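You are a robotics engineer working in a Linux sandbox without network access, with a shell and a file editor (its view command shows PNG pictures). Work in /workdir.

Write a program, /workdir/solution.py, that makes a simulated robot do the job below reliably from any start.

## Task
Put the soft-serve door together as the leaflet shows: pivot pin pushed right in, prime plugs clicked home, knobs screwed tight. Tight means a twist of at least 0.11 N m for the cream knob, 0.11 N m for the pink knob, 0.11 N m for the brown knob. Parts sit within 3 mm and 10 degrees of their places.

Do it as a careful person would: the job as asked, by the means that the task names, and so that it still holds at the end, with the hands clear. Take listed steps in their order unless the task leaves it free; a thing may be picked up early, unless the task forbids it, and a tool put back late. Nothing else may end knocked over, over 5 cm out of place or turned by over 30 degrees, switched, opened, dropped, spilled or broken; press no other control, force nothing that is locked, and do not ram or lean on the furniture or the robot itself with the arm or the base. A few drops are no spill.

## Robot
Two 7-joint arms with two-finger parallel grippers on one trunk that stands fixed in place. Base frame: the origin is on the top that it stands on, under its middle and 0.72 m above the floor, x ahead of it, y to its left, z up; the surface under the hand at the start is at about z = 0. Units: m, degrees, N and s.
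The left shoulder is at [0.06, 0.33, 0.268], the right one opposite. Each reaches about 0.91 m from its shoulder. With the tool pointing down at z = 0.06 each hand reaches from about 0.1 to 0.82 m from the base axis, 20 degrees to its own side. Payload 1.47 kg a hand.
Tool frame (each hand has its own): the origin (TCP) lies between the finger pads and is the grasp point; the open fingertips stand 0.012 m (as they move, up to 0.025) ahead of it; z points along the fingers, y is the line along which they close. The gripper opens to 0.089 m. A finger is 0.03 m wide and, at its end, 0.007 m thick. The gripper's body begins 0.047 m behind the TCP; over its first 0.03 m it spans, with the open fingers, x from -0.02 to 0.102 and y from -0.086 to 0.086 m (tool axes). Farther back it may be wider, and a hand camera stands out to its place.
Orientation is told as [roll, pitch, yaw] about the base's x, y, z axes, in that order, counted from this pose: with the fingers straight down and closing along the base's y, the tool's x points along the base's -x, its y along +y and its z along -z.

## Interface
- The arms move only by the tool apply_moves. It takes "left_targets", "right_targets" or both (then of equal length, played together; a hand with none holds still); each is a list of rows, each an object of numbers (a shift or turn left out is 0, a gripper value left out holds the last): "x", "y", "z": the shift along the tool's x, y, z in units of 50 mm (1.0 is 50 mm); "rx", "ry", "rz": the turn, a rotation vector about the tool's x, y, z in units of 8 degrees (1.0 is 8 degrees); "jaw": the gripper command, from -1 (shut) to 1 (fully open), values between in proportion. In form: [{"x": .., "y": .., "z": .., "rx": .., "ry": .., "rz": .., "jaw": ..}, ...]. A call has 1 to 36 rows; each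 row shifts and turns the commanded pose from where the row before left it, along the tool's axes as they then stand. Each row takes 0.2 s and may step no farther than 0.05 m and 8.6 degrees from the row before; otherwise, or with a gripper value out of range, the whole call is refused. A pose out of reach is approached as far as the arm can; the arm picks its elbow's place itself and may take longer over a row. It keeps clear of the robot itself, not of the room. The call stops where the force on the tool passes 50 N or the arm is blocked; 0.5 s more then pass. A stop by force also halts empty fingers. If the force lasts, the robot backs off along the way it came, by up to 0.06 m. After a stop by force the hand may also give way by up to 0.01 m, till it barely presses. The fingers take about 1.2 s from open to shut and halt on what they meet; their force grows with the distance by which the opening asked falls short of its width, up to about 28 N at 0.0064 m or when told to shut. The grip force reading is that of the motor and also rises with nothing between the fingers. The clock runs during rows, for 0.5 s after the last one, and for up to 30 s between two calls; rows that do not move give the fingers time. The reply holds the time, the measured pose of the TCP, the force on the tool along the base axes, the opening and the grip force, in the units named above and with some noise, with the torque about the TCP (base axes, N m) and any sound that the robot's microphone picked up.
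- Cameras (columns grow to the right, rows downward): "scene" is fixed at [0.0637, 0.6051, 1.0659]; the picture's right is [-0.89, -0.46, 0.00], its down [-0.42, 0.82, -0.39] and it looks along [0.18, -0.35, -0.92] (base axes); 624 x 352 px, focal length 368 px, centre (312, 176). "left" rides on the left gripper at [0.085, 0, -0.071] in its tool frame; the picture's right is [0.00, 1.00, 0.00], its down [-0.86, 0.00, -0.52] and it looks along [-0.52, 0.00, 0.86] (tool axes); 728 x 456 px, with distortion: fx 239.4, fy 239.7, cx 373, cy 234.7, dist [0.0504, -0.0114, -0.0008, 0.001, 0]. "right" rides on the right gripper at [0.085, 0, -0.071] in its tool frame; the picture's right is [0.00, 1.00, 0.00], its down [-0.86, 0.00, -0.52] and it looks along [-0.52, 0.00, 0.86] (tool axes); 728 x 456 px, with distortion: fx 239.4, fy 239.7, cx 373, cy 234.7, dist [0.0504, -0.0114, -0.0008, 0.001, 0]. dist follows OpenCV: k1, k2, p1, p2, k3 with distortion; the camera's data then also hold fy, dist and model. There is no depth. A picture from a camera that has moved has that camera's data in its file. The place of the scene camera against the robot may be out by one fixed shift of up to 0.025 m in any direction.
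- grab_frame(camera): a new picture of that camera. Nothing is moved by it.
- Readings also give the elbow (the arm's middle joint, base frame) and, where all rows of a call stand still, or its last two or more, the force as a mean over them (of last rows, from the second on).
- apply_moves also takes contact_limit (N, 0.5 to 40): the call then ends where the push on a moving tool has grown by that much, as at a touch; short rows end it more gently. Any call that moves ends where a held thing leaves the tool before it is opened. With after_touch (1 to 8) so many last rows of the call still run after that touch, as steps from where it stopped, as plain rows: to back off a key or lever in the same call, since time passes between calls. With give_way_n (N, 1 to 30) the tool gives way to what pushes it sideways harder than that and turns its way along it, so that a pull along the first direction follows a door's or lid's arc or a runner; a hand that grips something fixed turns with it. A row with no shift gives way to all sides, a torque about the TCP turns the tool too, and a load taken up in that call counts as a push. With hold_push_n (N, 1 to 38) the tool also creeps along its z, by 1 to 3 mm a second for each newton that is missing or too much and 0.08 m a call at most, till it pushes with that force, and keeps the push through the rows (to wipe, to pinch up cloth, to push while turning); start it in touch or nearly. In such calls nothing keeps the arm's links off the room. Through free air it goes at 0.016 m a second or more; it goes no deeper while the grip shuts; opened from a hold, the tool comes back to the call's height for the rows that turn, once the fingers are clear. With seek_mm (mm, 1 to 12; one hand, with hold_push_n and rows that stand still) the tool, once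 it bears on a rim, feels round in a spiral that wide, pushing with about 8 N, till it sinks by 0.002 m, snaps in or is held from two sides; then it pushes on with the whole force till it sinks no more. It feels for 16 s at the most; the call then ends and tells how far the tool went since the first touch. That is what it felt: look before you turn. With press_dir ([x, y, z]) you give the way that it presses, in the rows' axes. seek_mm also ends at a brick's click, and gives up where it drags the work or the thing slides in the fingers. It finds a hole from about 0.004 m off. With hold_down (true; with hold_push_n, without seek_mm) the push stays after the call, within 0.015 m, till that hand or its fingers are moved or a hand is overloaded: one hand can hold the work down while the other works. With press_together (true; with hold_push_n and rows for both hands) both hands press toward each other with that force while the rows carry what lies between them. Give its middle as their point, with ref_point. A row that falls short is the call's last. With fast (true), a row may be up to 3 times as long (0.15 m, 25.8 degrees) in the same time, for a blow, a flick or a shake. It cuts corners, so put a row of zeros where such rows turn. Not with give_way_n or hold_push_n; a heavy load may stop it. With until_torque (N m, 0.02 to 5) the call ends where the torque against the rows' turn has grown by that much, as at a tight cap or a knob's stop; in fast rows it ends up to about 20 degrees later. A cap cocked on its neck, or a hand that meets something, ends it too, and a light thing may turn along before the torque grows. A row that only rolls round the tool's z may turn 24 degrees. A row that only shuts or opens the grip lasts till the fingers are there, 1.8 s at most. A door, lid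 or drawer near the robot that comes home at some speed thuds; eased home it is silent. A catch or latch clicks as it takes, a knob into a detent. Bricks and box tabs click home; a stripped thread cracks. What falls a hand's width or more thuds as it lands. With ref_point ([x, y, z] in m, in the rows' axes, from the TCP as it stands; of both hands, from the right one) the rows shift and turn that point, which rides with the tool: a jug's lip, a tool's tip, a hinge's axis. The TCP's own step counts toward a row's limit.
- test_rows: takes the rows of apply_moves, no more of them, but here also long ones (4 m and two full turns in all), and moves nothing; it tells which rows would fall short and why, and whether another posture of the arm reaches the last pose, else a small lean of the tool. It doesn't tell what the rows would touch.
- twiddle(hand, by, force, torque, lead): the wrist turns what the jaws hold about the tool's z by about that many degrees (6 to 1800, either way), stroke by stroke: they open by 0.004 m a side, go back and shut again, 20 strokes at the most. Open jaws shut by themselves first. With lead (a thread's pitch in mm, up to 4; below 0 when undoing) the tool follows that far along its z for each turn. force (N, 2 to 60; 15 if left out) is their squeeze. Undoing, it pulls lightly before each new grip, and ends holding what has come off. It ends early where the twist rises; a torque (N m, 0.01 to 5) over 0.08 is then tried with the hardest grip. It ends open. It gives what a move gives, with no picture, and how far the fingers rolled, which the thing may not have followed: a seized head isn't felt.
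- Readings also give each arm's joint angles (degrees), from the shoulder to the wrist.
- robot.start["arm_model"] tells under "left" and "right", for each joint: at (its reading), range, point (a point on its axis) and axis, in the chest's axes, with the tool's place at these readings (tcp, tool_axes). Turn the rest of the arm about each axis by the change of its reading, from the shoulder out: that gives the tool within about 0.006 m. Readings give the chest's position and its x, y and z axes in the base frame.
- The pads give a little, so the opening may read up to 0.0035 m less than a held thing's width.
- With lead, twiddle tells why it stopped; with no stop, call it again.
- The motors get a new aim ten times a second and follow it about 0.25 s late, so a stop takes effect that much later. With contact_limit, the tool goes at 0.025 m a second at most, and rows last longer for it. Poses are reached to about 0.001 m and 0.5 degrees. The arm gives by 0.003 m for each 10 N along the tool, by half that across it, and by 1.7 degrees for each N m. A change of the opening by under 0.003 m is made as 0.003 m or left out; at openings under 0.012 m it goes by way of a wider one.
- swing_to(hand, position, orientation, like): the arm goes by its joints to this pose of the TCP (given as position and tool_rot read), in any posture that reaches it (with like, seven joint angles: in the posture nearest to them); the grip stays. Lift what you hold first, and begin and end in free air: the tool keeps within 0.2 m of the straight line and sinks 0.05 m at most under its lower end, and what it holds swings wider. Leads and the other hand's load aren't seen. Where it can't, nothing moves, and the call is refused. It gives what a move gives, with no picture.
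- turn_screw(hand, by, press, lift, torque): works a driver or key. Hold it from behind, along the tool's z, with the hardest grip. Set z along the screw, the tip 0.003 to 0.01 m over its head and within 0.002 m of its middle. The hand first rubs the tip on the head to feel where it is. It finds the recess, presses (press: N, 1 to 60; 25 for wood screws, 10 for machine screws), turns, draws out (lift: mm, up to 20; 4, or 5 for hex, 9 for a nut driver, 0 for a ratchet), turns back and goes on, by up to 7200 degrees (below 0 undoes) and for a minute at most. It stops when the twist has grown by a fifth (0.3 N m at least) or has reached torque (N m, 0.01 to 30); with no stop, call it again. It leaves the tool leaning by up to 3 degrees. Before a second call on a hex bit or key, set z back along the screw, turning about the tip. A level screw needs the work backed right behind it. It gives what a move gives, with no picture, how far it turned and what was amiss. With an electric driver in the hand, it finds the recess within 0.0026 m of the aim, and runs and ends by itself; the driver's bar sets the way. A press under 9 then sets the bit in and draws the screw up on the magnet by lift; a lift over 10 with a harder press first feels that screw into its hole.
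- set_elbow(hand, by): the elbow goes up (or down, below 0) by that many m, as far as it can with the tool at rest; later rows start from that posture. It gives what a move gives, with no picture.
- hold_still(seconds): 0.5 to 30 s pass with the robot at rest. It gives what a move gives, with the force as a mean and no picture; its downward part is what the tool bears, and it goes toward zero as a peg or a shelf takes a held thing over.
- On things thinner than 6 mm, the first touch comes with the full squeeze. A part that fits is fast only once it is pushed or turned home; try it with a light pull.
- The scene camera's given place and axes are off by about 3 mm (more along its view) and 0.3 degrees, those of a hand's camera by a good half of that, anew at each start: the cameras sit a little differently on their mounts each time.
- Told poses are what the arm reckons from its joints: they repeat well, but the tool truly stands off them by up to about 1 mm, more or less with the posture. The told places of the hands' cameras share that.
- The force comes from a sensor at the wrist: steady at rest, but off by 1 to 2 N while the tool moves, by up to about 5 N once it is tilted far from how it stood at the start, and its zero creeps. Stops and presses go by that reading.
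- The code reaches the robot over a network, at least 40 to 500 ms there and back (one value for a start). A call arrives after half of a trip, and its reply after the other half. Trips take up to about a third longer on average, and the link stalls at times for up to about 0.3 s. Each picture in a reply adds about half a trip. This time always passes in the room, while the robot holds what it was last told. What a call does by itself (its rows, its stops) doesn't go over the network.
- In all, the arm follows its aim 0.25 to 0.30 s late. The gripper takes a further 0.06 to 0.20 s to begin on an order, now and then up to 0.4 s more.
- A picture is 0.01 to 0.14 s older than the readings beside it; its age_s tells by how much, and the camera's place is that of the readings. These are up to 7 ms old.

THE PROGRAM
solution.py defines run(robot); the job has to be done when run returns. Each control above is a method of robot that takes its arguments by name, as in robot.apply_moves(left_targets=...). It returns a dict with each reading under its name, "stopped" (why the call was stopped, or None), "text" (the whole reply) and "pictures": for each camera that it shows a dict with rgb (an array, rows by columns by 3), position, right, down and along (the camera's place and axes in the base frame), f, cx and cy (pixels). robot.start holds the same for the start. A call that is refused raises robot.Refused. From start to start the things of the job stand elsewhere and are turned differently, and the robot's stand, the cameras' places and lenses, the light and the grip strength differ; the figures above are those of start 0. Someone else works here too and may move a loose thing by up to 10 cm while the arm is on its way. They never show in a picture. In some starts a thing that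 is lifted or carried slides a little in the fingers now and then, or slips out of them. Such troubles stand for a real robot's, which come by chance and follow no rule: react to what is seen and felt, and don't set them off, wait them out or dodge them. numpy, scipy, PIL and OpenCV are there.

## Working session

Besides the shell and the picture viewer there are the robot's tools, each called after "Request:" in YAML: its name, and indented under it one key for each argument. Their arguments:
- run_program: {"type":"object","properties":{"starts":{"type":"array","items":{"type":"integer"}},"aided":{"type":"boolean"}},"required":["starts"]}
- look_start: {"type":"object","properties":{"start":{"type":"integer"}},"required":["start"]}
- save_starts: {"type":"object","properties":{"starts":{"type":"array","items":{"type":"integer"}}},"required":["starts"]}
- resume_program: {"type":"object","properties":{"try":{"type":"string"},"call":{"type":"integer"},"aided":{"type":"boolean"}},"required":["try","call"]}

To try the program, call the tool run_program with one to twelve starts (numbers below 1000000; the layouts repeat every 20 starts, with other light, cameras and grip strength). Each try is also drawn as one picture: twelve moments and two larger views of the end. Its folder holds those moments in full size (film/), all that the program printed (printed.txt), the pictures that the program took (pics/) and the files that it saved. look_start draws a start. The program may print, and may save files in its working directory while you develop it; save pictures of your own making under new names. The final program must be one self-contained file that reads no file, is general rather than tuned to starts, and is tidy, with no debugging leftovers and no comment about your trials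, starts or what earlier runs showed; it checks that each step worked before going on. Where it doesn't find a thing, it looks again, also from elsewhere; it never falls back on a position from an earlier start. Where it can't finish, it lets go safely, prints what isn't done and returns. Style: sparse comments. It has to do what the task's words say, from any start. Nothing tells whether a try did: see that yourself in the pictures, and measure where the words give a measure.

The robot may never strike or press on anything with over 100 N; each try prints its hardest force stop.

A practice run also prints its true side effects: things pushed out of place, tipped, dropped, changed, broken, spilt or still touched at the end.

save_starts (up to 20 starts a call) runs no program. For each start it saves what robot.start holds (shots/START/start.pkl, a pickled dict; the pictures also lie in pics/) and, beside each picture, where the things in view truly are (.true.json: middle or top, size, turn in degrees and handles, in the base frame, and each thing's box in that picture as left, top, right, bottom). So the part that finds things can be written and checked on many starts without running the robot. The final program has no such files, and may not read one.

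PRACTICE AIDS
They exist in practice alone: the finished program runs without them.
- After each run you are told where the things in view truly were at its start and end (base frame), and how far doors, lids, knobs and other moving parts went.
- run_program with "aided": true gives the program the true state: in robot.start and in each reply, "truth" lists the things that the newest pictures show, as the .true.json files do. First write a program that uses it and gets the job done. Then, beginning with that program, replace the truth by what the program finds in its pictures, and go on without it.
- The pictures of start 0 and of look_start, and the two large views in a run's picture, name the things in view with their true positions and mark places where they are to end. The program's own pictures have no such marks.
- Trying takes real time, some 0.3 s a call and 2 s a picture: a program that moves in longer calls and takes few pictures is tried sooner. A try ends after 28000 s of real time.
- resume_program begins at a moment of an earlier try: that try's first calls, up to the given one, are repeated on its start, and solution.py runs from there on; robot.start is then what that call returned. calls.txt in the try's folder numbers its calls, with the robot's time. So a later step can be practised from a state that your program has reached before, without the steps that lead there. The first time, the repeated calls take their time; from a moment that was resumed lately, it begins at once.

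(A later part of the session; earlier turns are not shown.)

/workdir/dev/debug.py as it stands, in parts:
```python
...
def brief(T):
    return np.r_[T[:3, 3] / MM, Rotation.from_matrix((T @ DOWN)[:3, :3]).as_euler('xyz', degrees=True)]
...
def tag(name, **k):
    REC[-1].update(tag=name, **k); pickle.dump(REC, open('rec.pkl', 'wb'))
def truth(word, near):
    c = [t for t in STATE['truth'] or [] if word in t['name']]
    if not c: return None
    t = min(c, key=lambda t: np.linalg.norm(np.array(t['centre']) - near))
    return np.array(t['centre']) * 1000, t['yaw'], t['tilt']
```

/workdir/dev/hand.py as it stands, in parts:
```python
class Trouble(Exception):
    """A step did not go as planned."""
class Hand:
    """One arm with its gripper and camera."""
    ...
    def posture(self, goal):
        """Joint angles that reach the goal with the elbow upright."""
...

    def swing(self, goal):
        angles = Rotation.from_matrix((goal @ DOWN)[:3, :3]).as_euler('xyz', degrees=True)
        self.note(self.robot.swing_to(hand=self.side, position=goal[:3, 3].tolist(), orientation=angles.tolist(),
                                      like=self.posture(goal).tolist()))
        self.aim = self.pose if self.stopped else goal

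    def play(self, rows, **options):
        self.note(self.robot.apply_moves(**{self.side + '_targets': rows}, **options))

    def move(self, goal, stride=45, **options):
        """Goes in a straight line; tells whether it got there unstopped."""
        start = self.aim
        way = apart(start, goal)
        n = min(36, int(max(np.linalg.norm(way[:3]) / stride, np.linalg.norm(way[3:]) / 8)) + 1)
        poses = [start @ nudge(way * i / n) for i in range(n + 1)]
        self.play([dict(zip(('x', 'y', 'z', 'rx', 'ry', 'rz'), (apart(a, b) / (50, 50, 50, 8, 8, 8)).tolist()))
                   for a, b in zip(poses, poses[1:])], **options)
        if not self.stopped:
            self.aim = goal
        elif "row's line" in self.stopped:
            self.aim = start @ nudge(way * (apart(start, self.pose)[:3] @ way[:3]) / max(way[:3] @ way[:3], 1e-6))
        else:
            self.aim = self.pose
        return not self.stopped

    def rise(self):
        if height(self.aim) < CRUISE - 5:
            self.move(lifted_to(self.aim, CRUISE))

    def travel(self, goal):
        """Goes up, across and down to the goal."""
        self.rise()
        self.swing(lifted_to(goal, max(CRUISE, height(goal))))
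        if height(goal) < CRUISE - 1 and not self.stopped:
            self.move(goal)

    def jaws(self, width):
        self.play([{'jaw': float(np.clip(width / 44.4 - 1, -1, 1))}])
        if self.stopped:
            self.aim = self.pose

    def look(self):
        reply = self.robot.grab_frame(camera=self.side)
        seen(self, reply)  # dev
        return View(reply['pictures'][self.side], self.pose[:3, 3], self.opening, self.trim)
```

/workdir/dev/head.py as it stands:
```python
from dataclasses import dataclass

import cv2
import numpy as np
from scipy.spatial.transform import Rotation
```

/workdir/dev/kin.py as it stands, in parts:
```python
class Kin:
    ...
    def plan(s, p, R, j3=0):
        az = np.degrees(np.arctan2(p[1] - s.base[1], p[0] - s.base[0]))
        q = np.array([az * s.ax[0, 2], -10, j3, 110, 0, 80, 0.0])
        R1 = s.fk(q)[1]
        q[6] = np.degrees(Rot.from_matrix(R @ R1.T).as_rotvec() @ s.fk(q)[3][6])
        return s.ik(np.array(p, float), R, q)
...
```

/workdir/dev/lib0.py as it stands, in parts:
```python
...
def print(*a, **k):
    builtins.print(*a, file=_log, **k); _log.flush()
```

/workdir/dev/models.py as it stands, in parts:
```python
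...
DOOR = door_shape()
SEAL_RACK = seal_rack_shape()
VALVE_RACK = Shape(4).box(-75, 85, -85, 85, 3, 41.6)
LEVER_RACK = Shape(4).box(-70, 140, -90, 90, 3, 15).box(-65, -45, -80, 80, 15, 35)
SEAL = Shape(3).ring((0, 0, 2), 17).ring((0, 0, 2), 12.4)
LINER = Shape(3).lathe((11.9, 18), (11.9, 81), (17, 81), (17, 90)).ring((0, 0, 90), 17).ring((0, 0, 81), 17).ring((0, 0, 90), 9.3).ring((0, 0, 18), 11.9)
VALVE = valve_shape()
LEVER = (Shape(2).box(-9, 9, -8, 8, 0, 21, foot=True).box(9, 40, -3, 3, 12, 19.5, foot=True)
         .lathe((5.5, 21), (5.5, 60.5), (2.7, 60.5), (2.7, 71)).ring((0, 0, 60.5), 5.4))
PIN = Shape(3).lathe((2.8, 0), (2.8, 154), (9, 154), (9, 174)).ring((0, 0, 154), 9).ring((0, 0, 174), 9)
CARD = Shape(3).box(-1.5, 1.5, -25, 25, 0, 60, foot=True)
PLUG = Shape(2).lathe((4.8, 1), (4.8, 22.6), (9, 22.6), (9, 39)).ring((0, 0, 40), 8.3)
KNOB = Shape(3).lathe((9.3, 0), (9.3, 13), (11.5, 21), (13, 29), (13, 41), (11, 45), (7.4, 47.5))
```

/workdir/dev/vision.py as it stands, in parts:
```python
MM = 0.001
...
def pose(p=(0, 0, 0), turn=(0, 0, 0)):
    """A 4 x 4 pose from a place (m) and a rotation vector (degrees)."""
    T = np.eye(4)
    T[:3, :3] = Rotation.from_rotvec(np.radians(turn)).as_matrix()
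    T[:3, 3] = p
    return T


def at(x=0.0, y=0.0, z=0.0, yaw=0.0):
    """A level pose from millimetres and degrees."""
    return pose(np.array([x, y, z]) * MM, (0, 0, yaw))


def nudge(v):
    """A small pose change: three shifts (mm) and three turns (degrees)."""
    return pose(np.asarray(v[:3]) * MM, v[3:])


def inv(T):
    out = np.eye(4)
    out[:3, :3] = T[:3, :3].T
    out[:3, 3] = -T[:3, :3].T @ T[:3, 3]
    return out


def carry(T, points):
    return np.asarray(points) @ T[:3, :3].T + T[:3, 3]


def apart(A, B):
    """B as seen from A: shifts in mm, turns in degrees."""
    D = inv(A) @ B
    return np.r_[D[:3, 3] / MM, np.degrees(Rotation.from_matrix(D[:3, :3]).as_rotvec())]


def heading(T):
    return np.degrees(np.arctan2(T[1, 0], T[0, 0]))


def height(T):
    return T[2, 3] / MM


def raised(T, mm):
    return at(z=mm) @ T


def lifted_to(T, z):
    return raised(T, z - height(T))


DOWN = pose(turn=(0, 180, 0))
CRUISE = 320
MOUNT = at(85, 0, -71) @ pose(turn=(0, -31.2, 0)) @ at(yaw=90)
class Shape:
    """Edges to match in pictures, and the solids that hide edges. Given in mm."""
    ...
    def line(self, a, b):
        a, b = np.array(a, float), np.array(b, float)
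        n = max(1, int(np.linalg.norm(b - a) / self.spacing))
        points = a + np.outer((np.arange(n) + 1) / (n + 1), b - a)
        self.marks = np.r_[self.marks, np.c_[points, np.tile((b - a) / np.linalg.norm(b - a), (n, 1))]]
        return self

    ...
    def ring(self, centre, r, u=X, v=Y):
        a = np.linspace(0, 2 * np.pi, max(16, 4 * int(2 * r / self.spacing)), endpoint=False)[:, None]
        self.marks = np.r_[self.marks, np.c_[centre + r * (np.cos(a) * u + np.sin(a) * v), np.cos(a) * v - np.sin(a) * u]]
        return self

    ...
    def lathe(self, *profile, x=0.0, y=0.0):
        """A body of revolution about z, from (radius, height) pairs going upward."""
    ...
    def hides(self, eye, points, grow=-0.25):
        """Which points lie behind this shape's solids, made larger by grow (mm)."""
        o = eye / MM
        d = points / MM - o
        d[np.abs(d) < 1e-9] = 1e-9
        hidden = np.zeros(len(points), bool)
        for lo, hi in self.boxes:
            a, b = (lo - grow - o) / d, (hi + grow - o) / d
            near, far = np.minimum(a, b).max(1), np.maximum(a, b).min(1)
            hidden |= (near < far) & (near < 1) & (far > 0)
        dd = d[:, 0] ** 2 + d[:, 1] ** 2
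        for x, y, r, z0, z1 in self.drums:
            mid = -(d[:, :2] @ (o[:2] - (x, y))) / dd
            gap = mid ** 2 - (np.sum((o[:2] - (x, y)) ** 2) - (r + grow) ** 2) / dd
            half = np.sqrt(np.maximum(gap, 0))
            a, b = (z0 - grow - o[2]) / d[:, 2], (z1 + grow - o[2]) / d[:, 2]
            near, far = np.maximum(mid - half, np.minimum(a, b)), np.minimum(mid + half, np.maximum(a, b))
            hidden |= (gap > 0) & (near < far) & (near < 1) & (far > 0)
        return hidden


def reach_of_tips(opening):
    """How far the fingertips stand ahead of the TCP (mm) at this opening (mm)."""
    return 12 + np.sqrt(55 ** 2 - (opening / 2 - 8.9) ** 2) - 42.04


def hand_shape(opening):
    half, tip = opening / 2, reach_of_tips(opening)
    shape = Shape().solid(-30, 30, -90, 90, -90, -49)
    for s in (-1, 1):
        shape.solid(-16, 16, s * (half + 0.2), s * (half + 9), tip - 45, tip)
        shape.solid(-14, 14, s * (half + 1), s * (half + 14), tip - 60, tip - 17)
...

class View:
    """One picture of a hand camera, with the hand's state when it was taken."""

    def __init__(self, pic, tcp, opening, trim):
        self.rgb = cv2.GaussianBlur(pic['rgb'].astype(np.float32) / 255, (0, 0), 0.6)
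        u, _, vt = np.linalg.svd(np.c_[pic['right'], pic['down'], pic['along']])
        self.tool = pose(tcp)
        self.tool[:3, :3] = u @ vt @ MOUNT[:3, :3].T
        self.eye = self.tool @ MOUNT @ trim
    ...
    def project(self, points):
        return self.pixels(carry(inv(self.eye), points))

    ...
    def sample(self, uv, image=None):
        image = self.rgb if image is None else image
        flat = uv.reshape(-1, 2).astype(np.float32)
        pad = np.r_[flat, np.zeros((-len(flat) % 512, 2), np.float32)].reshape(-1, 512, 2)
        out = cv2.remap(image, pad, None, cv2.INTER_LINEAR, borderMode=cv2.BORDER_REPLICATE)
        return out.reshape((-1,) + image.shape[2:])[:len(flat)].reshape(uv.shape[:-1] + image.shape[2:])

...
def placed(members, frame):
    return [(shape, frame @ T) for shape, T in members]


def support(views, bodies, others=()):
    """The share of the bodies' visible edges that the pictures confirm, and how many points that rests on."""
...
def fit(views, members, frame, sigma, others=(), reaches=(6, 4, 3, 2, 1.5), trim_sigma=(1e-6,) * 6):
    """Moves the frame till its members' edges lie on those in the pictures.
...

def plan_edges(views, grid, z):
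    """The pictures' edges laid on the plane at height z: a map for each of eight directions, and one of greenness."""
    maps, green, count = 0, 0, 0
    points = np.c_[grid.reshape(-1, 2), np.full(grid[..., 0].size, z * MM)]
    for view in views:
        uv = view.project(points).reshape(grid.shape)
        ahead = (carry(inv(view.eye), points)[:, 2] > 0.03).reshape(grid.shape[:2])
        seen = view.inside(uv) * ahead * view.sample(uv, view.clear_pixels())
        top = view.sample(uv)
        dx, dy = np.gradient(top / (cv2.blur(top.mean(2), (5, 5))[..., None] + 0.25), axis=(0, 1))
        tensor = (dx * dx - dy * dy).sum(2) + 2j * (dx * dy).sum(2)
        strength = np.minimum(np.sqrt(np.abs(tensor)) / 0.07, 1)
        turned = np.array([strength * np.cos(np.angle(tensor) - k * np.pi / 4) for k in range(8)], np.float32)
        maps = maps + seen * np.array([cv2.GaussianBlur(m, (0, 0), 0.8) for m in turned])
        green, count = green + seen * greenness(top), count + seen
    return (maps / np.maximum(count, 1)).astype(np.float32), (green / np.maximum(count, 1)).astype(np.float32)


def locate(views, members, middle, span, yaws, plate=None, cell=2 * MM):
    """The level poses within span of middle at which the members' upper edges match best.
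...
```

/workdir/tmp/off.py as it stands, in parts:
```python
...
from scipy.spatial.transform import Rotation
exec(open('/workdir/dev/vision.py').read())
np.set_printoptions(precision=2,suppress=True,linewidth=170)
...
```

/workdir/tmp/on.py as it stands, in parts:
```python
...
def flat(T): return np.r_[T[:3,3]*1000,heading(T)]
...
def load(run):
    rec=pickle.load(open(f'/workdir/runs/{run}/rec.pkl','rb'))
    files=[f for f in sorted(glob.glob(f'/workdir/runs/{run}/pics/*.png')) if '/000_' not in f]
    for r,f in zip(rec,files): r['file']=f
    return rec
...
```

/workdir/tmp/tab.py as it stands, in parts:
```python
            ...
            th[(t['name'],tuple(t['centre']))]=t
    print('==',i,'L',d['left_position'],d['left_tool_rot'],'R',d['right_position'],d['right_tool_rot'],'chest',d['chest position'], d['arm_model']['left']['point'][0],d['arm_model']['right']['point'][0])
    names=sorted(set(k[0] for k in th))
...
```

```bash
cd /workdir && python3 - <<'EOF'
s=open('dev/vision.py').read()
s=s.replace('''        return hidden


def reach_of_tips''','''        return hidden

    def gap(self, points):
        """How far (mm) points stay from the solids when they come down from above."""
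        p, gaps = points / MM, [np.full(len(points), 99.0)]
        for lo, hi in self.boxes:
            gaps.append(np.linalg.norm(np.maximum(np.maximum((lo - p) * (1, 1, 0), p - hi), 0), axis=1))
        for x, y, r, _, top in self.drums:
            gaps.append(np.hypot(np.maximum(np.hypot(p[:, 0] - x, p[:, 1] - y) - r, 0), np.maximum(p[:, 2] - top, 0)))
        return np.min(gaps, axis=0)


def reach_of_tips''')
s=s.replace('''class View:''','''def hand_outline(opening):
    """Points (m) on the hand's underside: those of the fingers, and those of the rest."""
    half, tip = opening / 2, reach_of_tips(opening)
    fingers = Shape()
    body = Shape(5).frame(-26, 30, -53, 53, -46).frame(-34, 34, -54, 54, -80).frame(-58, -34, -18, 18, -82).frame(72, 112, -20, 20, -66)
    for s in (-1, 1):
        fingers.frame(-15.5, 15.5, s * half, s * (half + 7.5), tip).frame(-15.5, 15.5, s * half, s * (half + 13), tip - 12)
        fingers.frame(-16, 16, s * half, s * (half + 17), tip - 45)
        for x in (-7, 7):
            body.line((x, s * (half + 17), tip - 45), (x, s * (56 + 0.45 * opening), -36 - 0.25 * opening))
    return fingers.marks[:, :3] * MM, body.marks[:, :3] * MM


class View:''')
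s=s.replace('''def plan_edges(''','''def redness(rgb):
    r, g, b = np.moveaxis(rgb, -1, 0)
    return np.clip(((r - np.maximum(g, b)) / (r + 0.04) - 0.2) / 0.15, 0, 1)


def plan_edges(''')
s=s.replace("DOWN = pose(turn=(0, 180, 0))\nCRUISE = 320","DOWN = pose(turn=(0, 180, 0))\nCRUISE = 330")
open('dev/vision.py','w').write(s)
s=open('dev/models.py').read()
s=s.replace(".lathe((11.9, 18), (11.9, 81)",".lathe((11.9, 14), (11.9, 81)").replace(".ring((0, 0, 18), 11.9)",".ring((0, 0, 14), 11.9)")
open('dev/models.py','w').write(s)
s=open('dev/head.py').read()
s=s.replace("from dataclasses import dataclass\n","from dataclasses import dataclass\nfrom itertools import permutations, product\n")
open('dev/head.py','w').write(s)
s=open('dev/hand.py').read()
a=s.index("    def swing(self, goal):"); b=s.index("    def jaws(")
s=s[:a]+'''    def swing(self, goal):
        angles = Rotation.from_matrix((goal @ DOWN)[:3, :3]).as_euler('xyz', degrees=True)
        try:
            self.note(self.robot.swing_to(hand=self.side, position=goal[:3, 3].tolist(), orientation=angles.tolist(),
                                          like=self.posture(goal).tolist()))
        except self.robot.Refused:
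            log('REFUSED', brief(goal))  # dev
            return False
        self.aim = self.pose if self.stopped else goal
        return not self.stopped

    def rows(self, goal):
        way = apart(self.aim, goal)
        n = min(36, int(max(np.linalg.norm(way[:3]) / 45, np.linalg.norm(way[3:]) / 8)) + 1)
        poses = [self.aim @ nudge(way * i / n) for i in range(n + 1)]
        return [dict(zip(('x', 'y', 'z', 'rx', 'ry', 'rz'), (apart(a, b) / (50, 50, 50, 8, 8, 8)).tolist()))
                for a, b in zip(poses, poses[1:])]

    def play(self, rows, **options):
        self.note(self.robot.apply_moves(**{self.side + '_targets': rows}, **options))

    def can_move(self, goal):
        return 'fall short' not in self.robot.test_rows(**{self.side + '_targets': self.rows(goal)})['text']

    def move(self, goal, **options):
        """Goes in a straight line; tells whether it got there."""
        start, way = self.aim, apart(self.aim, goal)
        self.play(self.rows(goal), **options)
        if not self.stopped and 'out of reach' not in self.text:
            self.aim = goal
            return True
        if "row's line" in self.text:
            self.aim = start @ nudge(way * (apart(start, self.pose)[:3] @ way[:3]) / max(way[:3] @ way[:3], 1e-6))
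        else:
            self.aim = self.pose
        return False

    def seek(self, direction, push):
        """Feels round for the opening while pushing along a direction of the base frame."""
        self.play([{}] * 3, hold_push_n=push, seek_mm=3, press_dir=(self.aim[:3, :3].T @ direction).tolist())
        self.aim = self.pose

    def rise(self):
        if height(self.aim) < CRUISE - 5:
            self.move(lifted_to(self.aim, CRUISE))

    def travel(self, goal):
        """Goes up, across and down to the goal; tells whether it got there."""
        self.rise()
        if not self.swing(lifted_to(goal, max(CRUISE, height(goal)))):
            return False
        return height(goal) >= CRUISE or (self.can_move(goal) and self.move(goal))

'''+s[b:]
open('dev/hand.py','w').write(s)
EOF
cat > dev/job.py <<'EOF'


@dataclass
class Kind:
    """How one sort of part is handled. Lengths in mm, along the part's axis from its leading end."""
    shape: Shape
    width: float     # between the fingers
    spread: float    # opening that clears it
    tips: float      # where the fingertips go
    sunk: float      # depth in the rack
    entry: float     # depth in the door
    short: float     # how far from its seat it is let go
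    symmetry: float  # degrees after which it looks the same; 0 for round
    spins: tuple     # turns of the hand about the part
    leans: tuple = (0, 6, 11, 16, 21, -8, -16)
    tilts: tuple = (0,)


ANY = (0, 30, -30, 60, -60, 90, -90, 135, -135, 180)
KINDS = {
    'seal': Kind(SEAL, 20, 42, -4, 5, 9, 8, 0, (0, 15, -15, 180, 165, -165), (0, 8, -8, 15, -15), (0, 5, -5, 9, -9)),
    'liner': Kind(LINER, 34, 46, 81.6, 35, 79, 0, 0, ANY),
    'valve': Kind(VALVE, 25, 38, 65, 35, 55, 0, 180, (0, 30, -30, 50, -50, 180, 150, -150)),
    'lever': Kind(LEVER, 11, 26, 26, 9, 21, 0, 360, (0, 30, -30, 60, -60)),
    'pin': Kind(PIN, 6, 22, 103, 12, 154, 69, 360, (0,)),
    'card': Kind(CARD, 3, 20, 42, 20, 12, 0, 360, (-90, 90)),
    'plug': Kind(PLUG, 18, 30, 25, 23, 22, 12, 0, ANY),
    'knob': Kind(KNOB, 26, 40, 24, 12, 6, 0, 0, ANY),
}
ALONG_Y = pose(turn=(90, 0, 0))
TWIST = 0.16


class Stand:
    """The door or a rack, with the parts that are on it."""

    def __init__(self, name, shape, plate=None):
        self.name, self.shape, self.plate = name, shape, plate
        self.frame = None
        self.parts = {}

    def members(self, but=None):
        return [(self.shape, np.eye(4))] + [(part.kind.shape, place) for part, place in self.parts.items() if part is not but]


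class Part:
    def __init__(self, name, rack, slot, seat):
        self.name, self.sort = name, name.split()[-1]
        self.kind = KINDS[self.sort]
        self.rack, self.slot, self.seat = rack, slot, seat
        rack.parts[self] = slot

    def grip(self, spin=0, lean=0, tilt=0):
        """The tool's pose in the part's frame."""
        if self.sort == 'pin':
            tips = inv(ALONG_Y) @ at(0, -self.kind.tips, -7, 90)
        else:
            tips = at(z=self.kind.tips + 8 * abs(np.sin(np.radians(lean))), yaw=180 + spin)
        return tips @ DOWN @ pose(turn=(tilt, -lean, 0)) @ at(z=-reach_of_tips(self.kind.width))


class Job:
    def __init__(self, robot):
        self.robot = robot
        self.hand = self.spare = None
        self.door = Stand('door', DOOR)
        seals = Stand('seal rack', SEAL_RACK, (-30, 30, -85, 85, 11))
        valves = Stand('valve rack', VALVE_RACK, (-75, 85, -85, 85, 41.6))
        levers = Stand('lever rack', LEVER_RACK, (-70, 140, -90, 90, 15))
        self.racks = seals, valves, levers
        rows = {'left': 55, 'middle': 0, 'right': -55}.items()
        self.todo = [Part(f'{side} seal', seals, at(0, y, 19), at(0, y, 122)) for side, y in rows]
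        self.todo += [Part(f'{side} liner', valves, at(55, y, 7), at(0, y, 46)) for side, y in rows]
        self.todo += [Part(f'{side} valve', valves, at(0, y, 7), at(0, y, 81)) for side, y in rows]
        self.todo += [Part(f'{side} lever', levers, at(0, y, 6), at(-32.3, y, 137.5)) for side, y in rows]
        self.todo += [Part('pivot pin', levers, at(125, 84, 32.5) @ ALONG_Y, at(-32.3, 74, 147.7) @ ALONG_Y)]
        self.todo += [Part(f'{name} card', levers, at(-55, y0, 15), at(42.7, y, 122)) for name, y0, y in (('vanilla', -40, 55), ('chocolate', 40, -55))]
        self.todo += [Part(f'{side} plug', valves, at(-50, 28 * s, 19), at(2, 102 * s, 103)) for side, s in (('left', 1), ('right', -1))]
        self.todo += [Part(f'{name} knob', levers, at(70, y0, 15), at(-32.3, y, 203)) for name, y0, y in (('cream', 0, 55), ('pink', -55, 0), ('brown', 55, -55))]

    def bodies(self, but=None):
        """All that is known to stand on the table, except for one stand or part."""
        stands = [s for s in (self.door, *self.racks) if s is not but and s.frame is not None]
        return [body for stand in stands for body in placed(stand.members(but), stand.frame)]

    def find(self, stand, views, middle, span, yaws):
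        members, others, found = stand.members(), self.bodies(stand), []
        for _, guess in locate(views, members, middle, span, yaws, stand.plate):
            frame = fit(views, members, guess, (10, 10, 2, 0.05, 0.05, 5), others)[0]
            found.append((*support(views, placed(members, frame), others), frame))
        share, count, frame = max(found, key=lambda f: f[0])
        log('FIND', stand.name, flat(frame), [(round(f[0], 2), f[1]) for f in found])  # dev
        if share > 0.45 and count > 80:
            stand.frame = frame
            return True
        return False

    def survey(self):
        hands = [Hand(self.robot, side) for side in ('left', 'right')]
        views = []
        for hand in sorted(hands, key=lambda h: abs(h.pose[1, 3])):
            hand.travel(at(320, 300 * np.sign(hand.base[1]), 360, 180) @ DOWN)
            views.append(hand.look())
        if not self.find(self.door, views, (0.27, 0), (0.15, 0.5), np.arange(-40, 41, 2)):
            raise Trouble('the door was not found')
        self.spare, self.hand = sorted(hands, key=lambda h: h.base[1] * self.door.frame[1, 3])
        self.spare.travel(at(300, 500 * np.sign(self.spare.base[1]), 360, 180) @ DOWN)
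        for rack in self.racks:
            if not self.find(rack, views, (0.25, self.door.frame[1, 3]), (0.25, 0.5), np.arange(-90, 90, 3)):
                raise Trouble(f'the {rack.name} was not found')
        self.calibrate()

    def calibrate(self):
        hand, door, views = self.hand, self.door, []
        for yaw in (120, 180, 240):
            goal = door.frame @ at(5, 0, 230, yaw) @ DOWN
            hand.move(goal) if views else hand.travel(goal)
            views.append(hand.look())
        door.frame, hand.trim = fit(views, door.members(), lifted_to(door.frame, 0), (5, 5, 0.7, 0.02, 0.02, 2),
                                    reaches=(8, 5, 3, 2, 1.5), trim_sigma=(1.7, 1.7, 1.7, 0.17, 0.17, 0.17))
        log('CAL', flat(door.frame), apart(np.eye(4), hand.trim).round(2).tolist(), support(views, placed(door.members(), door.frame)))  # dev
        tag('cal', frame=door.frame)  # dev

    def seat_for(self, part, grip):
        """The part's place in the door, turned where that makes no difference so that the camera is on the far side."""
        off = (180 - heading(part.seat @ grip)) % 360 - 180
        step = part.kind.symmetry
        return part.seat @ at(yaw=off if step == 0 else step * round(off / step))

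    def room(self, tool, part):
        """The gaps (mm) that the fingers and the rest of the hand keep when they come down to this pose."""
        outlines = zip(hand_outline(part.kind.width), hand_outline(part.kind.spread))
        near = [(shape, inv(T) @ tool) for shape, T in self.bodies(part) if np.linalg.norm(T[:2, 3] - tool[:2, 3]) < 0.3]
        return np.array([min(shape.gap(carry(T, np.vstack(points))).min() for shape, T in near) for points in outlines])

    def grips(self, part):
        """The ways to hold a part that have room and are in reach at the rack and at the door, best first."""
        kind, options = part.kind, []
        for spin, lean, tilt in product(kind.spins, kind.leans, kind.tilts):
            grip = part.grip(spin, lean, tilt)
            take = part.rack.frame @ part.slot @ grip
            put = self.door.frame @ self.seat_for(part, grip) @ at(z=kind.short + 6 * (part.sort == 'seal')) @ grip
            fingers, body = np.minimum(self.room(take, part), self.room(put, part))
            wrist = np.linalg.norm(carry(take, (0, 0, -0.25))[:2] - self.spare.base) / MM
            if fingers > 0.3 and body > 1.5:
                cost = 0.08 * abs(spin) + abs(lean) + 2 * abs(tilt) + 5 * max(0, 7 - body) + 0.5 * max(0, 220 - wrist)
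                options.append((cost, grip, take, put, (spin, lean, tilt, fingers, body)))
        for _, grip, take, put, what in sorted(options, key=lambda o: o[0]):
            if self.hand.reaches(take) and self.hand.reaches(put):
                log('GRIP', np.array(what))  # dev
                yield grip

    def refit(self, part):
        """Corrects the rack's pose from a new picture; tells whether it stands about where it stood."""
        rack, view = part.rack, self.hand.look()
        others = self.bodies(rack)
        frame = fit([view], rack.members(), lifted_to(rack.frame, 0), (6, 6, 0.4, 0.02, 0.02, 3), others, (10, 7, 4, 3, 2, 1.5))[0]
        share = support([view], placed(rack.members(), frame), others)
        own = support([view], [(part.kind.shape, frame @ part.slot)], others + placed(rack.members(), frame))
        log('REFIT', apart(rack.frame, frame), np.round(share, 2).tolist(), np.round(own, 2).tolist(), 'at', flat(frame @ part.slot), truth(part.sort, (frame @ part.slot)[:3, 3]))  # dev
        tag('rack', part=part.name, frame=frame, slot=part.slot, present=[p.name for p in rack.parts])  # dev
        if share[0] > 0.4:
            rack.frame = frame
        return share[0] > 0.4

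    def refind(self, rack):
        hand, views = self.hand, []
        x, y = rack.frame[:2, 3] / MM
        for spot in ((max(x + 60, 280), y), (320, y + 120), (320, y - 120)):
            if hand.travel(at(*spot, CRUISE, 180) @ DOWN):
                views.append(hand.look())
                tag('refind', rack=rack.name)  # dev
                if self.find(rack, views, rack.frame[:2, 3], (0.16, 0.16), heading(rack.frame) + np.arange(-60, 61, 3)):
                    return
        raise Trouble(f'the {rack.name} was not found')

    def approach(self, part):
        """Brings the open fingers round the part; tells whether that worked before the rack was moved."""
        hand = self.hand
        for grip in self.grips(part):
            def over(mm):
                return raised(part.rack.frame @ part.slot @ grip, mm)

            high = max(60, 145 - height(over(0)))
            if not hand.travel(over(high)):
                continue
            hand.jaws(part.kind.spread)
            for up, down in ((high, 25), (25, 0)):
                if not self.refit(part):
                    self.refind(part.rack)
                    return False
                if not (hand.move(over(up), contact_limit=4) and hand.can_move(over(0)) and hand.move(over(down), contact_limit=4)):
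                    log('TOUCH')  # dev
                    break
            else:
                return True
        raise Trouble('it is out of reach')

    def pick(self, part):
        hand, kind = self.hand, part.kind
        if not any(self.approach(part) for _ in range(4)):
            raise Trouble('its rack keeps moving')
        hand.jaws(kind.width if part.sort == 'seal' else 0)
        if abs(hand.opening - kind.width) > 2.5:
            raise Trouble('grip missed')
        del part.rack.parts[part]
        grip = inv(part.rack.frame @ part.slot) @ hand.pose
        self.peek(part, grip, 'gripped')  # dev
        hand.move(raised(hand.aim, kind.sunk + 8), contact_limit=12)
        self.peek(part, grip, 'lifted')  # dev
        return grip

    def peek(self, part, grip, name, view=None):  # dev
        view or self.hand.look()  # dev
        T = self.hand.pose @ inv(grip)  # dev
        length = dict(seal=4, liner=90, valve=82, lever=71, pin=174, card=60, plug=40, knob=48)[part.sort]  # dev
        centre = carry(T, (15.5 * MM * (part.sort == 'lever'), 0, length / 2 * MM))  # dev
        t = truth(part.sort, centre)  # dev
        log('HELD', name, round(self.hand.opening, 1), t and (self.hand.pose[:3, :3].T @ (t[0] - centre / MM), round((t[1] + 90 - heading(T) + 180) % 360 - 180), t[2]))  # dev
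        tag(name, part=part.name, grip=grip, door=self.door.frame)  # dev

    def ring_offset(self, view, T):
        """Where the middle of the red ring near T lies in T's plane (mm), or None if it is not there."""
        grid = np.mgrid[-27:27.1:0.5, -22:22.1:0.5, 2:3].reshape(3, -1).T
        red = redness(view.sample(view.project(carry(T, grid * MM))))
        log('RED', round(red.sum() / 4), red @ grid[:, :2] / (red.sum() + 1e-9))  # dev
        return red @ grid[:, :2] / red.sum() if red.sum() / 4 > 150 else None

    def regrip(self, part, grip, view):
        """The grip as the picture shows it, as a part may slide in the fingers."""
        if abs(self.hand.opening - part.kind.width) > 2.5:
            raise Trouble('dropped')
        if part.sort == 'seal':
            held = inv(grip) @ at(yaw=heading(grip))
            offset = self.ring_offset(view, view.tool @ held)
            if offset is None:
                raise Trouble('dropped')
            return inv(held @ at(offset[0]) @ at(yaw=-heading(grip)))
        pivot = at(z=part.kind.tips + 10, yaw=np.degrees(np.arctan2(-grip[0, 1], grip[1, 1])))
        start, members, others = view.tool @ inv(grip) @ pivot, [(part.kind.shape, inv(pivot))], self.bodies()
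        turns = part.sort in ('valve', 'lever')
        found = []
        for pitch, yaw in product((0, 5, -5), (0, 6, -6, 12, -12) if turns else (0,)):
            frame = fit([view], members, start @ pose(turn=(0, pitch, yaw)), (1.5, 0.4, 1.5, 0.2, 2, 4 if turns else 0.2), others, (5, 3, 2, 1.5))[0]
            slide = apart(start, frame)
            found.append((support([view], placed(members, frame), others)[0] - 0.004 * np.linalg.norm(slide), slide))
        share, slide = max(found, key=lambda f: f[0])
        log('SLIDE', slide, round(share, 2), round(found[0][0], 2))  # dev
        if np.linalg.norm(slide[:3]) < 2.5 and abs(slide[4]) < 2.5:
            slide[:5] = 0
        if abs(slide[5]) < 2 or not turns:
            slide[5] = 0
        return pivot @ inv(nudge(slide)) @ inv(pivot) @ grip

    def insert(self, part, grip):
        hand, kind, door = self.hand, part.kind, self.door.frame
        seat = self.seat_for(part, grip)
        short = kind.short
        if part.sort == 'seal':
            short = 126 - carry(seat @ grip, hand_outline(kind.width)[0])[:, 2].min() / MM

        def out(mm):
            return door @ seat @ at(z=mm) @ grip

        def home():
            left = apart(door @ seat, hand.pose @ inv(grip))[2]
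            log('LEFT', round(left - short, 1))  # dev
            return left < short + 2.5

        clear = max(kind.entry, short) + 10
        if not hand.travel(out(clear)):
            raise Trouble('the door is out of reach')
        for _ in range(3):
            view = hand.look()
            self.peek(part, grip, 'hover', view)  # dev
            grip = self.regrip(part, grip, view)
            others = self.bodies() + [(kind.shape, view.tool @ inv(grip))]
            door = fit([view], [(DOOR, np.eye(4))], self.door.frame, (0.7, 0.7, 0.2, 0.02, 0.02, 0.2), others, (3, 2, 1.5))[0]
            log('DOOR', apart(self.door.frame, door))  # dev
            hand.move(out(clear - 4), contact_limit=6)
            hand.move(out(short or -3), contact_limit=14 if part.sort == 'plug' else 6)
            if home():
                break
            self.peek(part, grip, 'stuck')  # dev
            hand.seek(-(door @ seat)[:3, 2], 12 if part.sort == 'plug' else 6)
            if home():
                break
            hand.move(out(clear), contact_limit=15)
        else:
            raise Trouble('stuck')
        self.peek(part, grip, 'seated')  # dev
        hand.jaws(kind.spread - 2)
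        if part.sort == 'pin':
            self.push_pin(part)
        if part.sort == 'plug':
            self.press_plug(part)
        if part.sort == 'knob':
            self.tighten(part)
            seat = raised(seat, -6)
        self.door.parts[part] = seat
        hand.move(raised(hand.aim, 45))
        view = hand.look()
        tag('done', part=part.name, door=self.door.frame, seat=seat)  # dev
        log('DONE', np.round(support([view], [(kind.shape, door @ seat)], self.bodies(part)), 2).tolist(), truth(part.sort, (door @ seat @ at(z=30))[:3, 3]), flat(door @ seat))  # dev

    def push_pin(self, part):
        hand = self.hand
        home = self.door.frame @ at(-32.3, -115, 163, 90) @ DOWN
        hand.move(raised(hand.aim, 35))
        hand.move(raised(home @ at(80), 38))
        hand.jaws(0)
        hand.move(home @ at(80), contact_limit=4)
        hand.move(home @ at(-5), contact_limit=12)
        log('PUSHED', apart(home, hand.pose))  # dev
        hand.move(home @ at(10))

    def press_plug(self, part):
        hand = self.hand
        home = self.door.frame @ part.seat @ at(z=40 + reach_of_tips(0), yaw=180) @ DOWN
        hand.move(raised(hand.aim, 35))
        hand.move(raised(home, 25))
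        hand.jaws(0)
        hand.move(raised(home, -12), contact_limit=35)
        log('PRESSED', apart(home, hand.pose), 'snap' in hand.text)  # dev

    def tighten(self, part):
        hand = self.hand
        for _ in range(6):
            hand.note(self.robot.twiddle(hand=hand.side, by=1800, lead=1.0, torque=TWIST))
            hand.aim = hand.pose
            if hand.stopped:
                break
            hand.move(self.door.frame @ at(*part.seat[:2, 3] / MM, height(hand.pose), heading(inv(self.door.frame) @ hand.pose) + 180) @ DOWN)
        log('TIGHT', hand.stopped)  # dev


def run(robot):
    job = Job(robot)
    job.survey()
    for part in job.todo:
        log('PART', part.name)
        try:
            job.insert(part, job.pick(part))
        except (Trouble, robot.Refused) as trouble:
            log('TROUBLE', part.name, trouble)
            print('TROUBLE', part.name, trouble)
            job.hand.look(); tag('trouble', part=part.name)
            job.hand.travel(job.door.frame @ at(60, 0, 360, 180) @ DOWN)
            job.hand.look(); tag('trouble', part=part.name)
            return
EOF
cat > tmp/plan.py <<'EOF'
import pickle,sys,time,json,glob
src=''.join(open(f'/workdir/dev/{f}.py').read() for f in ('head','vision','models','hand','job'))
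exec(src)
np.set_printoptions(precision=1,suppress=True,linewidth=200)
LAST=[]
def log(*a): LAST.append(a)
def note(*a): pass
class R: pass
for s in map(int,sys.argv[1:]):
    r=R(); r.start=pickle.load(open(f'/workdir/shots/{s}/start.pkl','rb'))
    things=[t for f in glob.glob(f'/workdir/shots/{s}/pics/*.true.json') for t in (lambda j:j['things'] if isinstance(j,dict) else j)(json.load(open(f)))]
    print(s,sorted({t['name'] for t in things}))
EOF
python3 tmp/plan.py 1 9; head -c 600 shots/1/pics/000_scene.true.json
```

```text
1 ['chocolate card', 'cream knob', 'draw lever', 'draw valve', 'pivot pin', 'spout liner', 'spout seal', 'vanilla card']
9 ['chocolate card', 'cream knob', 'draw lever', 'draw valve', 'pivot pin', 'spout liner', 'spout seal', 'vanilla card']
{"time_s": 0.0, "things": [{"name": "spout seal", "centre": [0.327, 0.556, 0.021], "size": [0.034, 0.034, 0.004], "yaw": -109.0, "tilt": 0, "foot_top_z": [0.019, 0.023]}, {"name": "spout liner", "centre": [0.108, 0.602, 0.052], "size": [0.034, 0.034, 0.09], "yaw": -76.0, "tilt": 0, "foot_top_z": [0.007, 0.097], "box": [176, 147, 193, 164]}, {"name": "draw valve", "centre": [0.054, 0.589, 0.048], "size": [0.025, 0.025, 0.082], "yaw": -76.0, "tilt": 0, "foot_top_z": [0.007, 0.089], "box": [171, 164, 185, 178]}, {"name": "draw lever", "centre": [0.201, 0.01, 0.042], "size": [0.016, 0.049, 0.071],
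```

```bash
cd /workdir && cat > tmp/plan.py <<'EOF'
import pickle,sys,time,json,glob
src=''.join(open(f'/workdir/dev/{f}.py').read() for f in ('head','vision','models','hand','job'))
exec(src)
np.set_printoptions(precision=1,suppress=True,linewidth=200)
LAST=[]
def log(*a): LAST.append(a)
def note(*a): pass
class R: pass
def layout(s):
    r=R(); r.start=pickle.load(open(f'/workdir/shots/{s}/start.pkl','rb'))
    things=[t for f in glob.glob(f'/workdir/shots/{s}/pics/*.true.json') for t in json.load(open(f))['things']]
    def mid(name):
        c={tuple(t['centre']):t['yaw']+90 for t in things if t['name']==name}
        p=np.array(sorted(c,key=lambda p:p[1]))*1000
        if len(p)<3: print('  only',len(p),name)
        return at(*p[len(p)//2,:2],0,list(c.values())[0])
    job=Job(r); left=r.start['left_position'][1]>0.3
    job.door.frame=at(235.3,250 if left else -150 if s==14 else -250)
    for rack,F in zip(job.racks,(mid('spout seal'),mid('draw valve'),mid('draw lever')@at(-15.5))): rack.frame=F
    job.hand,job.spare=[Hand(r,x) for x in (('left','right') if left else ('right','left'))]
    return job
if __name__=='__main__':
  for s in map(int,sys.argv[1:]):
    job=layout(s); out=[]; t=time.time()
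    for part in job.todo:
        g=next(job.grips(part),None)
        if g is None: out.append(f'{part.name}: NONE'); seat=part.seat
        else:
            w=LAST[-1][1]; seat=job.seat_for(part,g)
            if (w[0] and part.sort!='card') or w[1] or w[2] or w[4]<7 or w[3]<1: out.append(f'{part.name} {w}')
        del part.rack.parts[part]; job.door.parts[part]=seat
    print(s,round(time.time()-t),'; '.join(out).replace('  ',' ').replace('  ',' ').replace('. ',' '))
EOF
python3 tmp/plan.py $(seq 0 9) > tmp/p1.txt & python3 tmp/plan.py $(seq 10 19) > tmp/p2.txt; wait; cat tmp/p1.txt tmp/p2.txt
```

```text
  only 2 draw lever
0 14 right valve [ 0 6 0 5.9 32.3]; left lever [60 -8 0 3.4 8 ]; left plug [ 0 6 0 1.6 14.4]; right plug [60 11 0 1 21.1]; brown knob [-30 0 0 9 20.4]
1 13 right seal [-15 -15 0 2.1 5.1]; right liner [ 0 6 0 1.8 26.6]; right valve [ 0 21 0 6.8 33.1]; left plug [0 0 0 2.4 6.2]; right plug [60 11 0 1 21.1]
  only 2 draw lever
2 14 right liner [30 6 0 1.8 26.6]; middle valve [ 0 6 0 5.9 32.3]; right valve: NONE; left plug [0 0 0 2.4 6.2]; right plug [60 11 0 1 21.1]
3 12 right liner [30 6 0 1.8 26.6]; right valve: NONE; left plug [ 0 6 0 1.6 14.4]; right plug [60 6 0 1.6 14.4]
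4 13 right liner [30 6 0 1.8 26.6]; right valve [ 0 -16 0 2.9 32.7]; left plug [0 0 0 2.4 6.2]; right plug [30 6 0 1.6 14.4]
5 13 left lever [ 0 11 0 4.5 13.4]; chocolate card [-90 16 0 16.2 25.3]; left plug [ 0 6 0 1.6 11.9]; right plug [ 0 6 0 1.6 11.7]
6 13 right valve [ 0 6 0 5.9 32.3]; left plug [0 0 0 2.4 6.2]; right plug [30 6 0 1.6 14.4]; brown knob [0 0 0 9 6.9]
7 13 right liner [60 6 0 1.8 26.6]; right valve [180 11 0 6.1 32.4]; vanilla card [-90 -8 0 16.2 23.2]; left plug [-30 0 0 2.4 6.2]; right plug [0 0 0 2.4 6.2]
8 12 right liner [30 11 0 1.2 30.2]; middle valve [ 0 11 0 6.1 32.4]; right valve: NONE; left plug [0 0 0 2.4 6.2]; right plug [60 11 0 1 21.1]
9 13 left lever [ 0 6 0 5 12.6]; chocolate card [-90 6 0 16.2 23 ]; left plug [ 0 6 0 1.6 11.4]; right plug [ 0 6 0 1.6 12.8]
10 13 right seal [15 0 0 2.4 10.4]; right liner [30 6 0 1.8 26.6]; right valve: NONE; left plug [ 0 6 0 1.6 12.4]; right plug [90 6 0 1.6 14.4]
11 13 left lever [-30 6 0 0.9 15.1]; chocolate card [-90 6 0 16.2 23 ]; left plug [ 0 6 0 1.6 13.3]; right plug [ 0 6 0 1.6 12.4]
12 14 left lever [60 -8 0 3.4 12.9]; chocolate card [-90 6 0 16.2 23 ]; left plug [ 0 6 0 1.6 14.4]; right plug [ 0 6 0 1.6 11.4]
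13 13 left plug [ 0 6 0 1.6 12.8]; right plug [ 0 6 0 1.6 12.3]
14 13 left liner [-30 11 0 1.2 30.2]; left lever [-30 11 0 1.1 11.3]; middle lever [ 0 6 0 5 12.6]; pivot pin: NONE; chocolate card [-90 11 0 16.2 23.8]; left plug [-60 6 0 1.6 14.4]; right plug [ 0 6 0 1.6 11.4]; brown knob [ 0 6 0 9 27.4]
15 13 right seal [15 15 0 2.1 13.2]; right liner [30 6 0 1.8 26.6]; middle valve [ 0 6 0 5.9 32.3]; right valve: NONE; left plug [0 0 0 2.4 6.2]; right plug [60 11 0 1 21.1]
16 12 left plug [ 0 6 0 1.6 11.9]; right plug [ 0 6 0 1.6 12.1]
17 13 right seal [15 0 0 2.4 14.4]; right liner [30 6 0 1.8 26.6]; middle valve [ 0 6 0 5.9 32.3]; right valve: NONE; left plug [0 0 0 2.4 6.2]; right plug [60 11 0 1 21.1]
18 14 right valve [ 0 16 0 6.4 32.7]; left plug [0 0 0 2.4 6.2]; right plug [60 11 0 1 21.1]
19 13 left lever [-30 11 0 1.1 11.3]; left plug [ 0 6 0 1.6 11 ]; right plug [ 0 6 0 1.6 11 ]; brown knob [-30 6 0 9 27.4]
```

```bash
cd /workdir && python3 - <<'EOF'
s=open('dev/job.py').read()
a=s.index("@dataclass"); b=s.index("ALONG_Y = ")
s=s[:a]+'''@dataclass
class Kind:
    """How one sort of part is handled. Lengths in mm, along the part's axis from its leading end."""
    shape: Shape
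    width: float     # between the fingers
    spread: float    # opening that clears it
    tips: float      # where the fingertips go
    sunk: float      # depth in the rack
    entry: float     # depth in the door
    shorts: range    # how far from its seat it may be let go
    symmetry: float  # degrees after which it looks the same; 0 for round
    spins: tuple     # turns of the hand about the part's axis
    leans: tuple = (0, 6, 11, 16, 21, 27, -8, -16, -24)
    tilts: tuple = (0,)


ANY = (0, 30, -30, 60, -60, 90, -90, 135, -135, 180)
KINDS = {
    'seal': Kind(SEAL, 20, 42, -4, 5, 12, range(7, 16), 0, (0, 15, -15, 180, 165, -165), (0, 8, -8, 15, -15), (0, 5, -5, 9, -9)),
    'liner': Kind(LINER, 34, 46, 81.6, 35, 79, range(1), 0, ANY),
    'valve': Kind(VALVE, 25, 35, 68, 35, 55, range(10), 180, (0, 30, -30, 50, -50, 70, -70, 180, 150, -150)),
    'lever': Kind(LEVER, 11, 24, 27, 9, 21, range(1), 360, (0, 30, -30, 60, -60)),
    'pin': Kind(PIN, 6, 22, 103, 12, 154, range(69, 70), 0, (0, 8, -8, 16, -16, 24, -24), (0,)),
    'card': Kind(CARD, 3, 20, 42, 20, 12, range(1), 360, (-90, 90)),
    'plug': Kind(PLUG, 18, 30, 25, 23, 22, range(12, 13), 0, ANY),
    'knob': Kind(KNOB, 26, 40, 24, 12, 6, range(1), 0, ANY),
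}
'''+s[b:]
a=s.index("    def grip(self, spin=0"); b=s.index("class Job:")
s=s[:a]+'''    def grip(self, spin, lean, tilt):
        """The tool's pose in the part's frame."""
        if self.sort == 'pin':
            tips = inv(ALONG_Y) @ at(0, -self.kind.tips, -7, 90)
        else:
            tips = at(z=self.kind.tips + 8 * abs(np.sin(np.radians(lean))), yaw=180)
        return at(yaw=spin) @ tips @ DOWN @ pose(turn=(tilt, -lean, 0)) @ at(z=-reach_of_tips(self.kind.width))

    def seats(self, spin):
        """The part's places in the door that are as good as each other, the handiest for this spin first."""
        step = self.kind.symmetry
        turns = [step * round(-spin / step)] if step else [other - spin for other in self.kind.spins]
        return [self.seat @ at(yaw=turn) for turn in turns]


'''+s[b:]
a=s.index("    def seat_for("); b=s.index("    def refit(")
s=s[:a]+'''    def room(self, tool, part):
        """The gap (mm) that the hand keeps when it comes down to this pose; the fingers may go closer than the rest."""
        fingers, body = [np.vstack(points) for points in zip(hand_outline(part.kind.width), hand_outline(part.kind.spread))]
        gaps = [99]
        for shape, T in self.bodies(part):
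            if np.linalg.norm(T[:2, 3] - tool[:2, 3]) < 0.3:
                gaps += [4 * shape.gap(carry(inv(T) @ tool, fingers)).min(), shape.gap(carry(inv(T) @ tool, body)).min()]
        return min(gaps)

    def release(self, part, grip, spin):
        """A seat for the part and how far short of it to let go, or None if this grip can't serve at the door."""
        for seat in part.seats(spin):
            if all(self.hand.reaches(self.door.frame @ seat @ at(z=mm) @ grip) for mm in (part.kind.shorts[0], part.kind.entry + 10)):
                for short in part.kind.shorts:
                    if self.room(self.door.frame @ seat @ at(z=short) @ grip, part) > 3:
                        return seat, short

    def plans(self, part):
        """The grips that have room and are in reach at the rack and at the door, best first, each with its release."""
        kind, options = part.kind, []
        for spin, lean, tilt in product(kind.spins, kind.leans, kind.tilts):
            take = part.rack.frame @ part.slot @ part.grip(spin, lean, tilt)
            room = self.room(take, part)
            wrist = np.linalg.norm(carry(take, (0, 0, -0.25))[:2] - self.spare.base) / MM
            if room > 2:
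                cost = 0.08 * abs(spin) + abs(lean) + 2 * abs(tilt) + 5 * max(0, 6 - room) + 0.5 * max(0, 220 - wrist)
                options.append((cost, spin, lean, tilt, room))
        for _, spin, lean, tilt, room in sorted(options):
            grip = part.grip(spin, lean, tilt)
            release = self.hand.reaches(part.rack.frame @ part.slot @ grip) and self.release(part, grip, spin)
            if release:
                log('GRIP', np.array((spin, lean, tilt, room, apart(part.seat, release[0])[5], release[1])))  # dev
                yield grip, *release

'''+s[b:]
s=s.replace('''        """Brings the open fingers round the part; tells whether that worked before the rack was moved."""
        hand = self.hand
        for grip in self.grips(part):''','''        """Brings the open fingers round the part. Gives the plan's release, or None if the rack was moved."""
        hand = self.hand
        for grip, *release in self.plans(part):''')
s=s.replace('''                    self.refind(part.rack)
                    return False''','''                    self.refind(part.rack)
                    return None''').replace('''            else:
                return True
        raise Trouble('it is out of reach')''','''            else:
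                return release
        raise Trouble('it is out of reach')''')
s=s.replace('''        if not any(self.approach(part) for _ in range(4)):
''','''        release = next(filter(None, (self.approach(part) for _ in range(4))), None)
        if not release:
''').replace('''        self.peek(part, grip, 'lifted')  # dev
        return grip''','''        self.peek(part, grip, 'lifted')  # dev
        return grip, *release''')
s=s.replace('''    def insert(self, part, grip):
        hand, kind, door = self.hand, part.kind, self.door.frame
        seat = self.seat_for(part, grip)
        short = kind.short
        if part.sort == 'seal':
            short = 126 - carry(seat @ grip, hand_outline(kind.width)[0])[:, 2].min() / MM
''','''    def insert(self, part, grip, seat, short):
        hand, kind, door = self.hand, part.kind, self.door.frame
''').replace("clear = max(kind.entry, short) + 10","clear = kind.entry + 10").replace("job.insert(part, job.pick(part))","job.insert(part, *job.pick(part))")
s=s.replace("self.push_pin(part)","self.push_pin(door @ seat @ at(z=174 + 15.5 - kind.tips) @ grip, short)")
a=s.index("    def push_pin("); b=s.index("    def press_plug(")
s=s[:a]+'''    def push_pin(self, home, short):
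        hand = self.hand
        behind = home @ at(short + 11)
        hand.move(raised(hand.aim, 38))
        hand.move(raised(behind, 38))
        hand.jaws(0)
        hand.move(behind, contact_limit=4)
        hand.move(home @ at(-5), contact_limit=12)
        log('PUSHED', apart(home, hand.pose))  # dev
        hand.move(home @ at(10))

'''+s[b:]
open('dev/job.py','w').write(s)
s=open('tmp/plan.py').read()
s=s.replace("g=next(job.grips(part),None)","g=next(job.plans(part),None)").replace("seat=job.seat_for(part,g)","seat=g[1]")
s=s.replace("or w[4]<7 or w[3]<1:","or w[3]<6 or w[4] or w[5]>part.kind.shorts[0]+(part.sort=='seal'):")
s=s.replace("        return at(*p[len(p)//2,:2],0,list(c.values())[0])","        m=p[len(p)//2,:2] if len(p)==3 else p[0,:2]\n        return at(*m,0,list(c.values())[0])")
open('tmp/plan.py','w').write(s)
EOF
python3 tmp/plan.py $(seq 0 9) > tmp/p1.txt & python3 tmp/plan.py $(seq 10 19) > tmp/p2.txt; wait; cat tmp/p1.txt tmp/p2.txt
```

```text
  only 2 draw lever
0 8 right valve [ 0 6 0 56.8 0 0 ]; left plug [ 0 6 0 6.5 0 12 ]; right plug [ 60 11 0 3.9 -60 12 ]
1 8 right seal [ 15 8 -5 5.2 -15 11 ]; right liner [ 0 6 0 66.1 0 0 ]; right valve [30 11 0 71.4 0 6 ]; right plug [ 60 11 0 3.9 -60 12 ]
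  only 2 draw lever
2 8 right liner [ 30 6 0 55.6 -30 0 ]; middle valve [ 0 6 0 35.1 0 0 ]; right valve [50 11 0 68.4 0 8 ]; right plug [ 60 11 0 3.9 -60 12 ]
3 8 right liner [ 30 6 0 52.1 -30 0 ]; right valve [30 11 0 71.4 0 6 ]; left plug [-30 0 0 9.6 30 12 ]; right plug [ 60 6 0 6.5 -60 12 ]
4 8 right liner [ 30 6 0 55.6 -30 0 ]; right valve [50 11 0 68.4 0 8 ]; right plug [ 30 6 0 6.5 -30 12 ]
5 8 left lever [ 0 11 0 14.5 0 0 ]; chocolate card [-90 16 0 68.5 0 0 ]; left plug [-60 0 0 9.6 60 12 ]; right plug [-60 0 0 9.6 60 12 ]
6 8 right valve [ 0 6 0 76.7 0 0 ]; right plug [ 30 6 0 6.5 -30 12 ]
7 8 right liner [ 60 6 0 50.9 -60 0 ]; right valve [50 11 0 68.4 0 8 ]; vanilla card [-90 -8 0 53 0 0.]; left plug [-30 0 0 9.6 30 12 ]
8 7 right liner [ 30 11 0 57.5 -30 0 ]; middle valve [30 6 0 38.6 0 8 ]; right valve [30 16 0 73.2 0 5 ]; right plug [ 60 11 0 3.9 -60 12 ]
9 8 left lever [ 0 6 0 13.7 0 0 ]; chocolate card [-90 6 0 69.8 0 0 ]; left plug [-60 0 0 9.6 60 12 ]; right plug [-30 0 0 7.1 30 12 ]
10 8 right liner [ 30 6 0 37.6 -30 0 ]; right valve [50 11 0 68.4 0 8 ]; left plug [-30 0 0 8.2 30 12 ]; right plug [ 90 6 0 6.5 -90 12 ]
11 7 left lever [-30 6 0 15.8 0 0 ]; chocolate card [-90 6 0 69.8 0 0 ]; left plug [ 0 6 0 6.5 0 12 ]; right plug [ 0 6 0 6.5 0 12 ]
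12 8 left lever [-60 6 0 10.5 0 0 ]; chocolate card [-90 6 0 42.9 0 0 ]; right plug [-60 0 0 9.6 60 12 ]
13 8 left plug [-60 0 0 9.6 60 12 ]; right plug [-60 0 0 9.6 60 12 ]
14 8 left liner [-30 11 0 12.7 30 0 ]; left valve [-50 11 0 35.8 0 8 ]; left lever [-30 11 0 12.1 0 0 ]; middle lever [ 0 6 0 13.7 0 0 ]; pivot pin [ 0 0 0 18.7 -24 69 ]; chocolate card [-90 11 0 69.3 0 0 ]; left plug [-60 6 0 6.5 60 12 ]; right plug [ 60 0 0 9.6 -60 12 ]; brown knob [ 0 6 0 40 0 0.]
15 7 right seal [ 15 15 0 8.2 -15 10 ]; right liner [ 30 6 0 55.6 -30 0 ]; middle valve [ 0 6 0 35.1 0 0 ]; right valve [30 16 0 73.2 0 5 ]; right plug [ 60 11 0 3.9 -60 12 ]
16 7 left plug [ 0 6 0 6.5 0 12 ]; right plug [ 0 6 0 6.5 0 12 ]
17 8 right seal [0 0 0 5.8 0 8 ]; right liner [ 30 6 0 54.6 -30 0 ]; middle valve [ 0 6 0 35.1 0 0 ]; right valve [50 11 0 68.4 0 8 ]; right plug [ 60 11 0 3.9 -60 12 ]
18 8 right valve [30 11 0 71.4 0 6 ]; right plug [ 60 11 0 3.9 -60 12 ]
19 7 left lever [-60 6 0 19 0 0.]; left plug [-60 0 0 7.7 60 12 ]; right plug [-60 0 0 9.6 60 12 ]; brown knob [-30 6 0 71.3 30 0 ]
```

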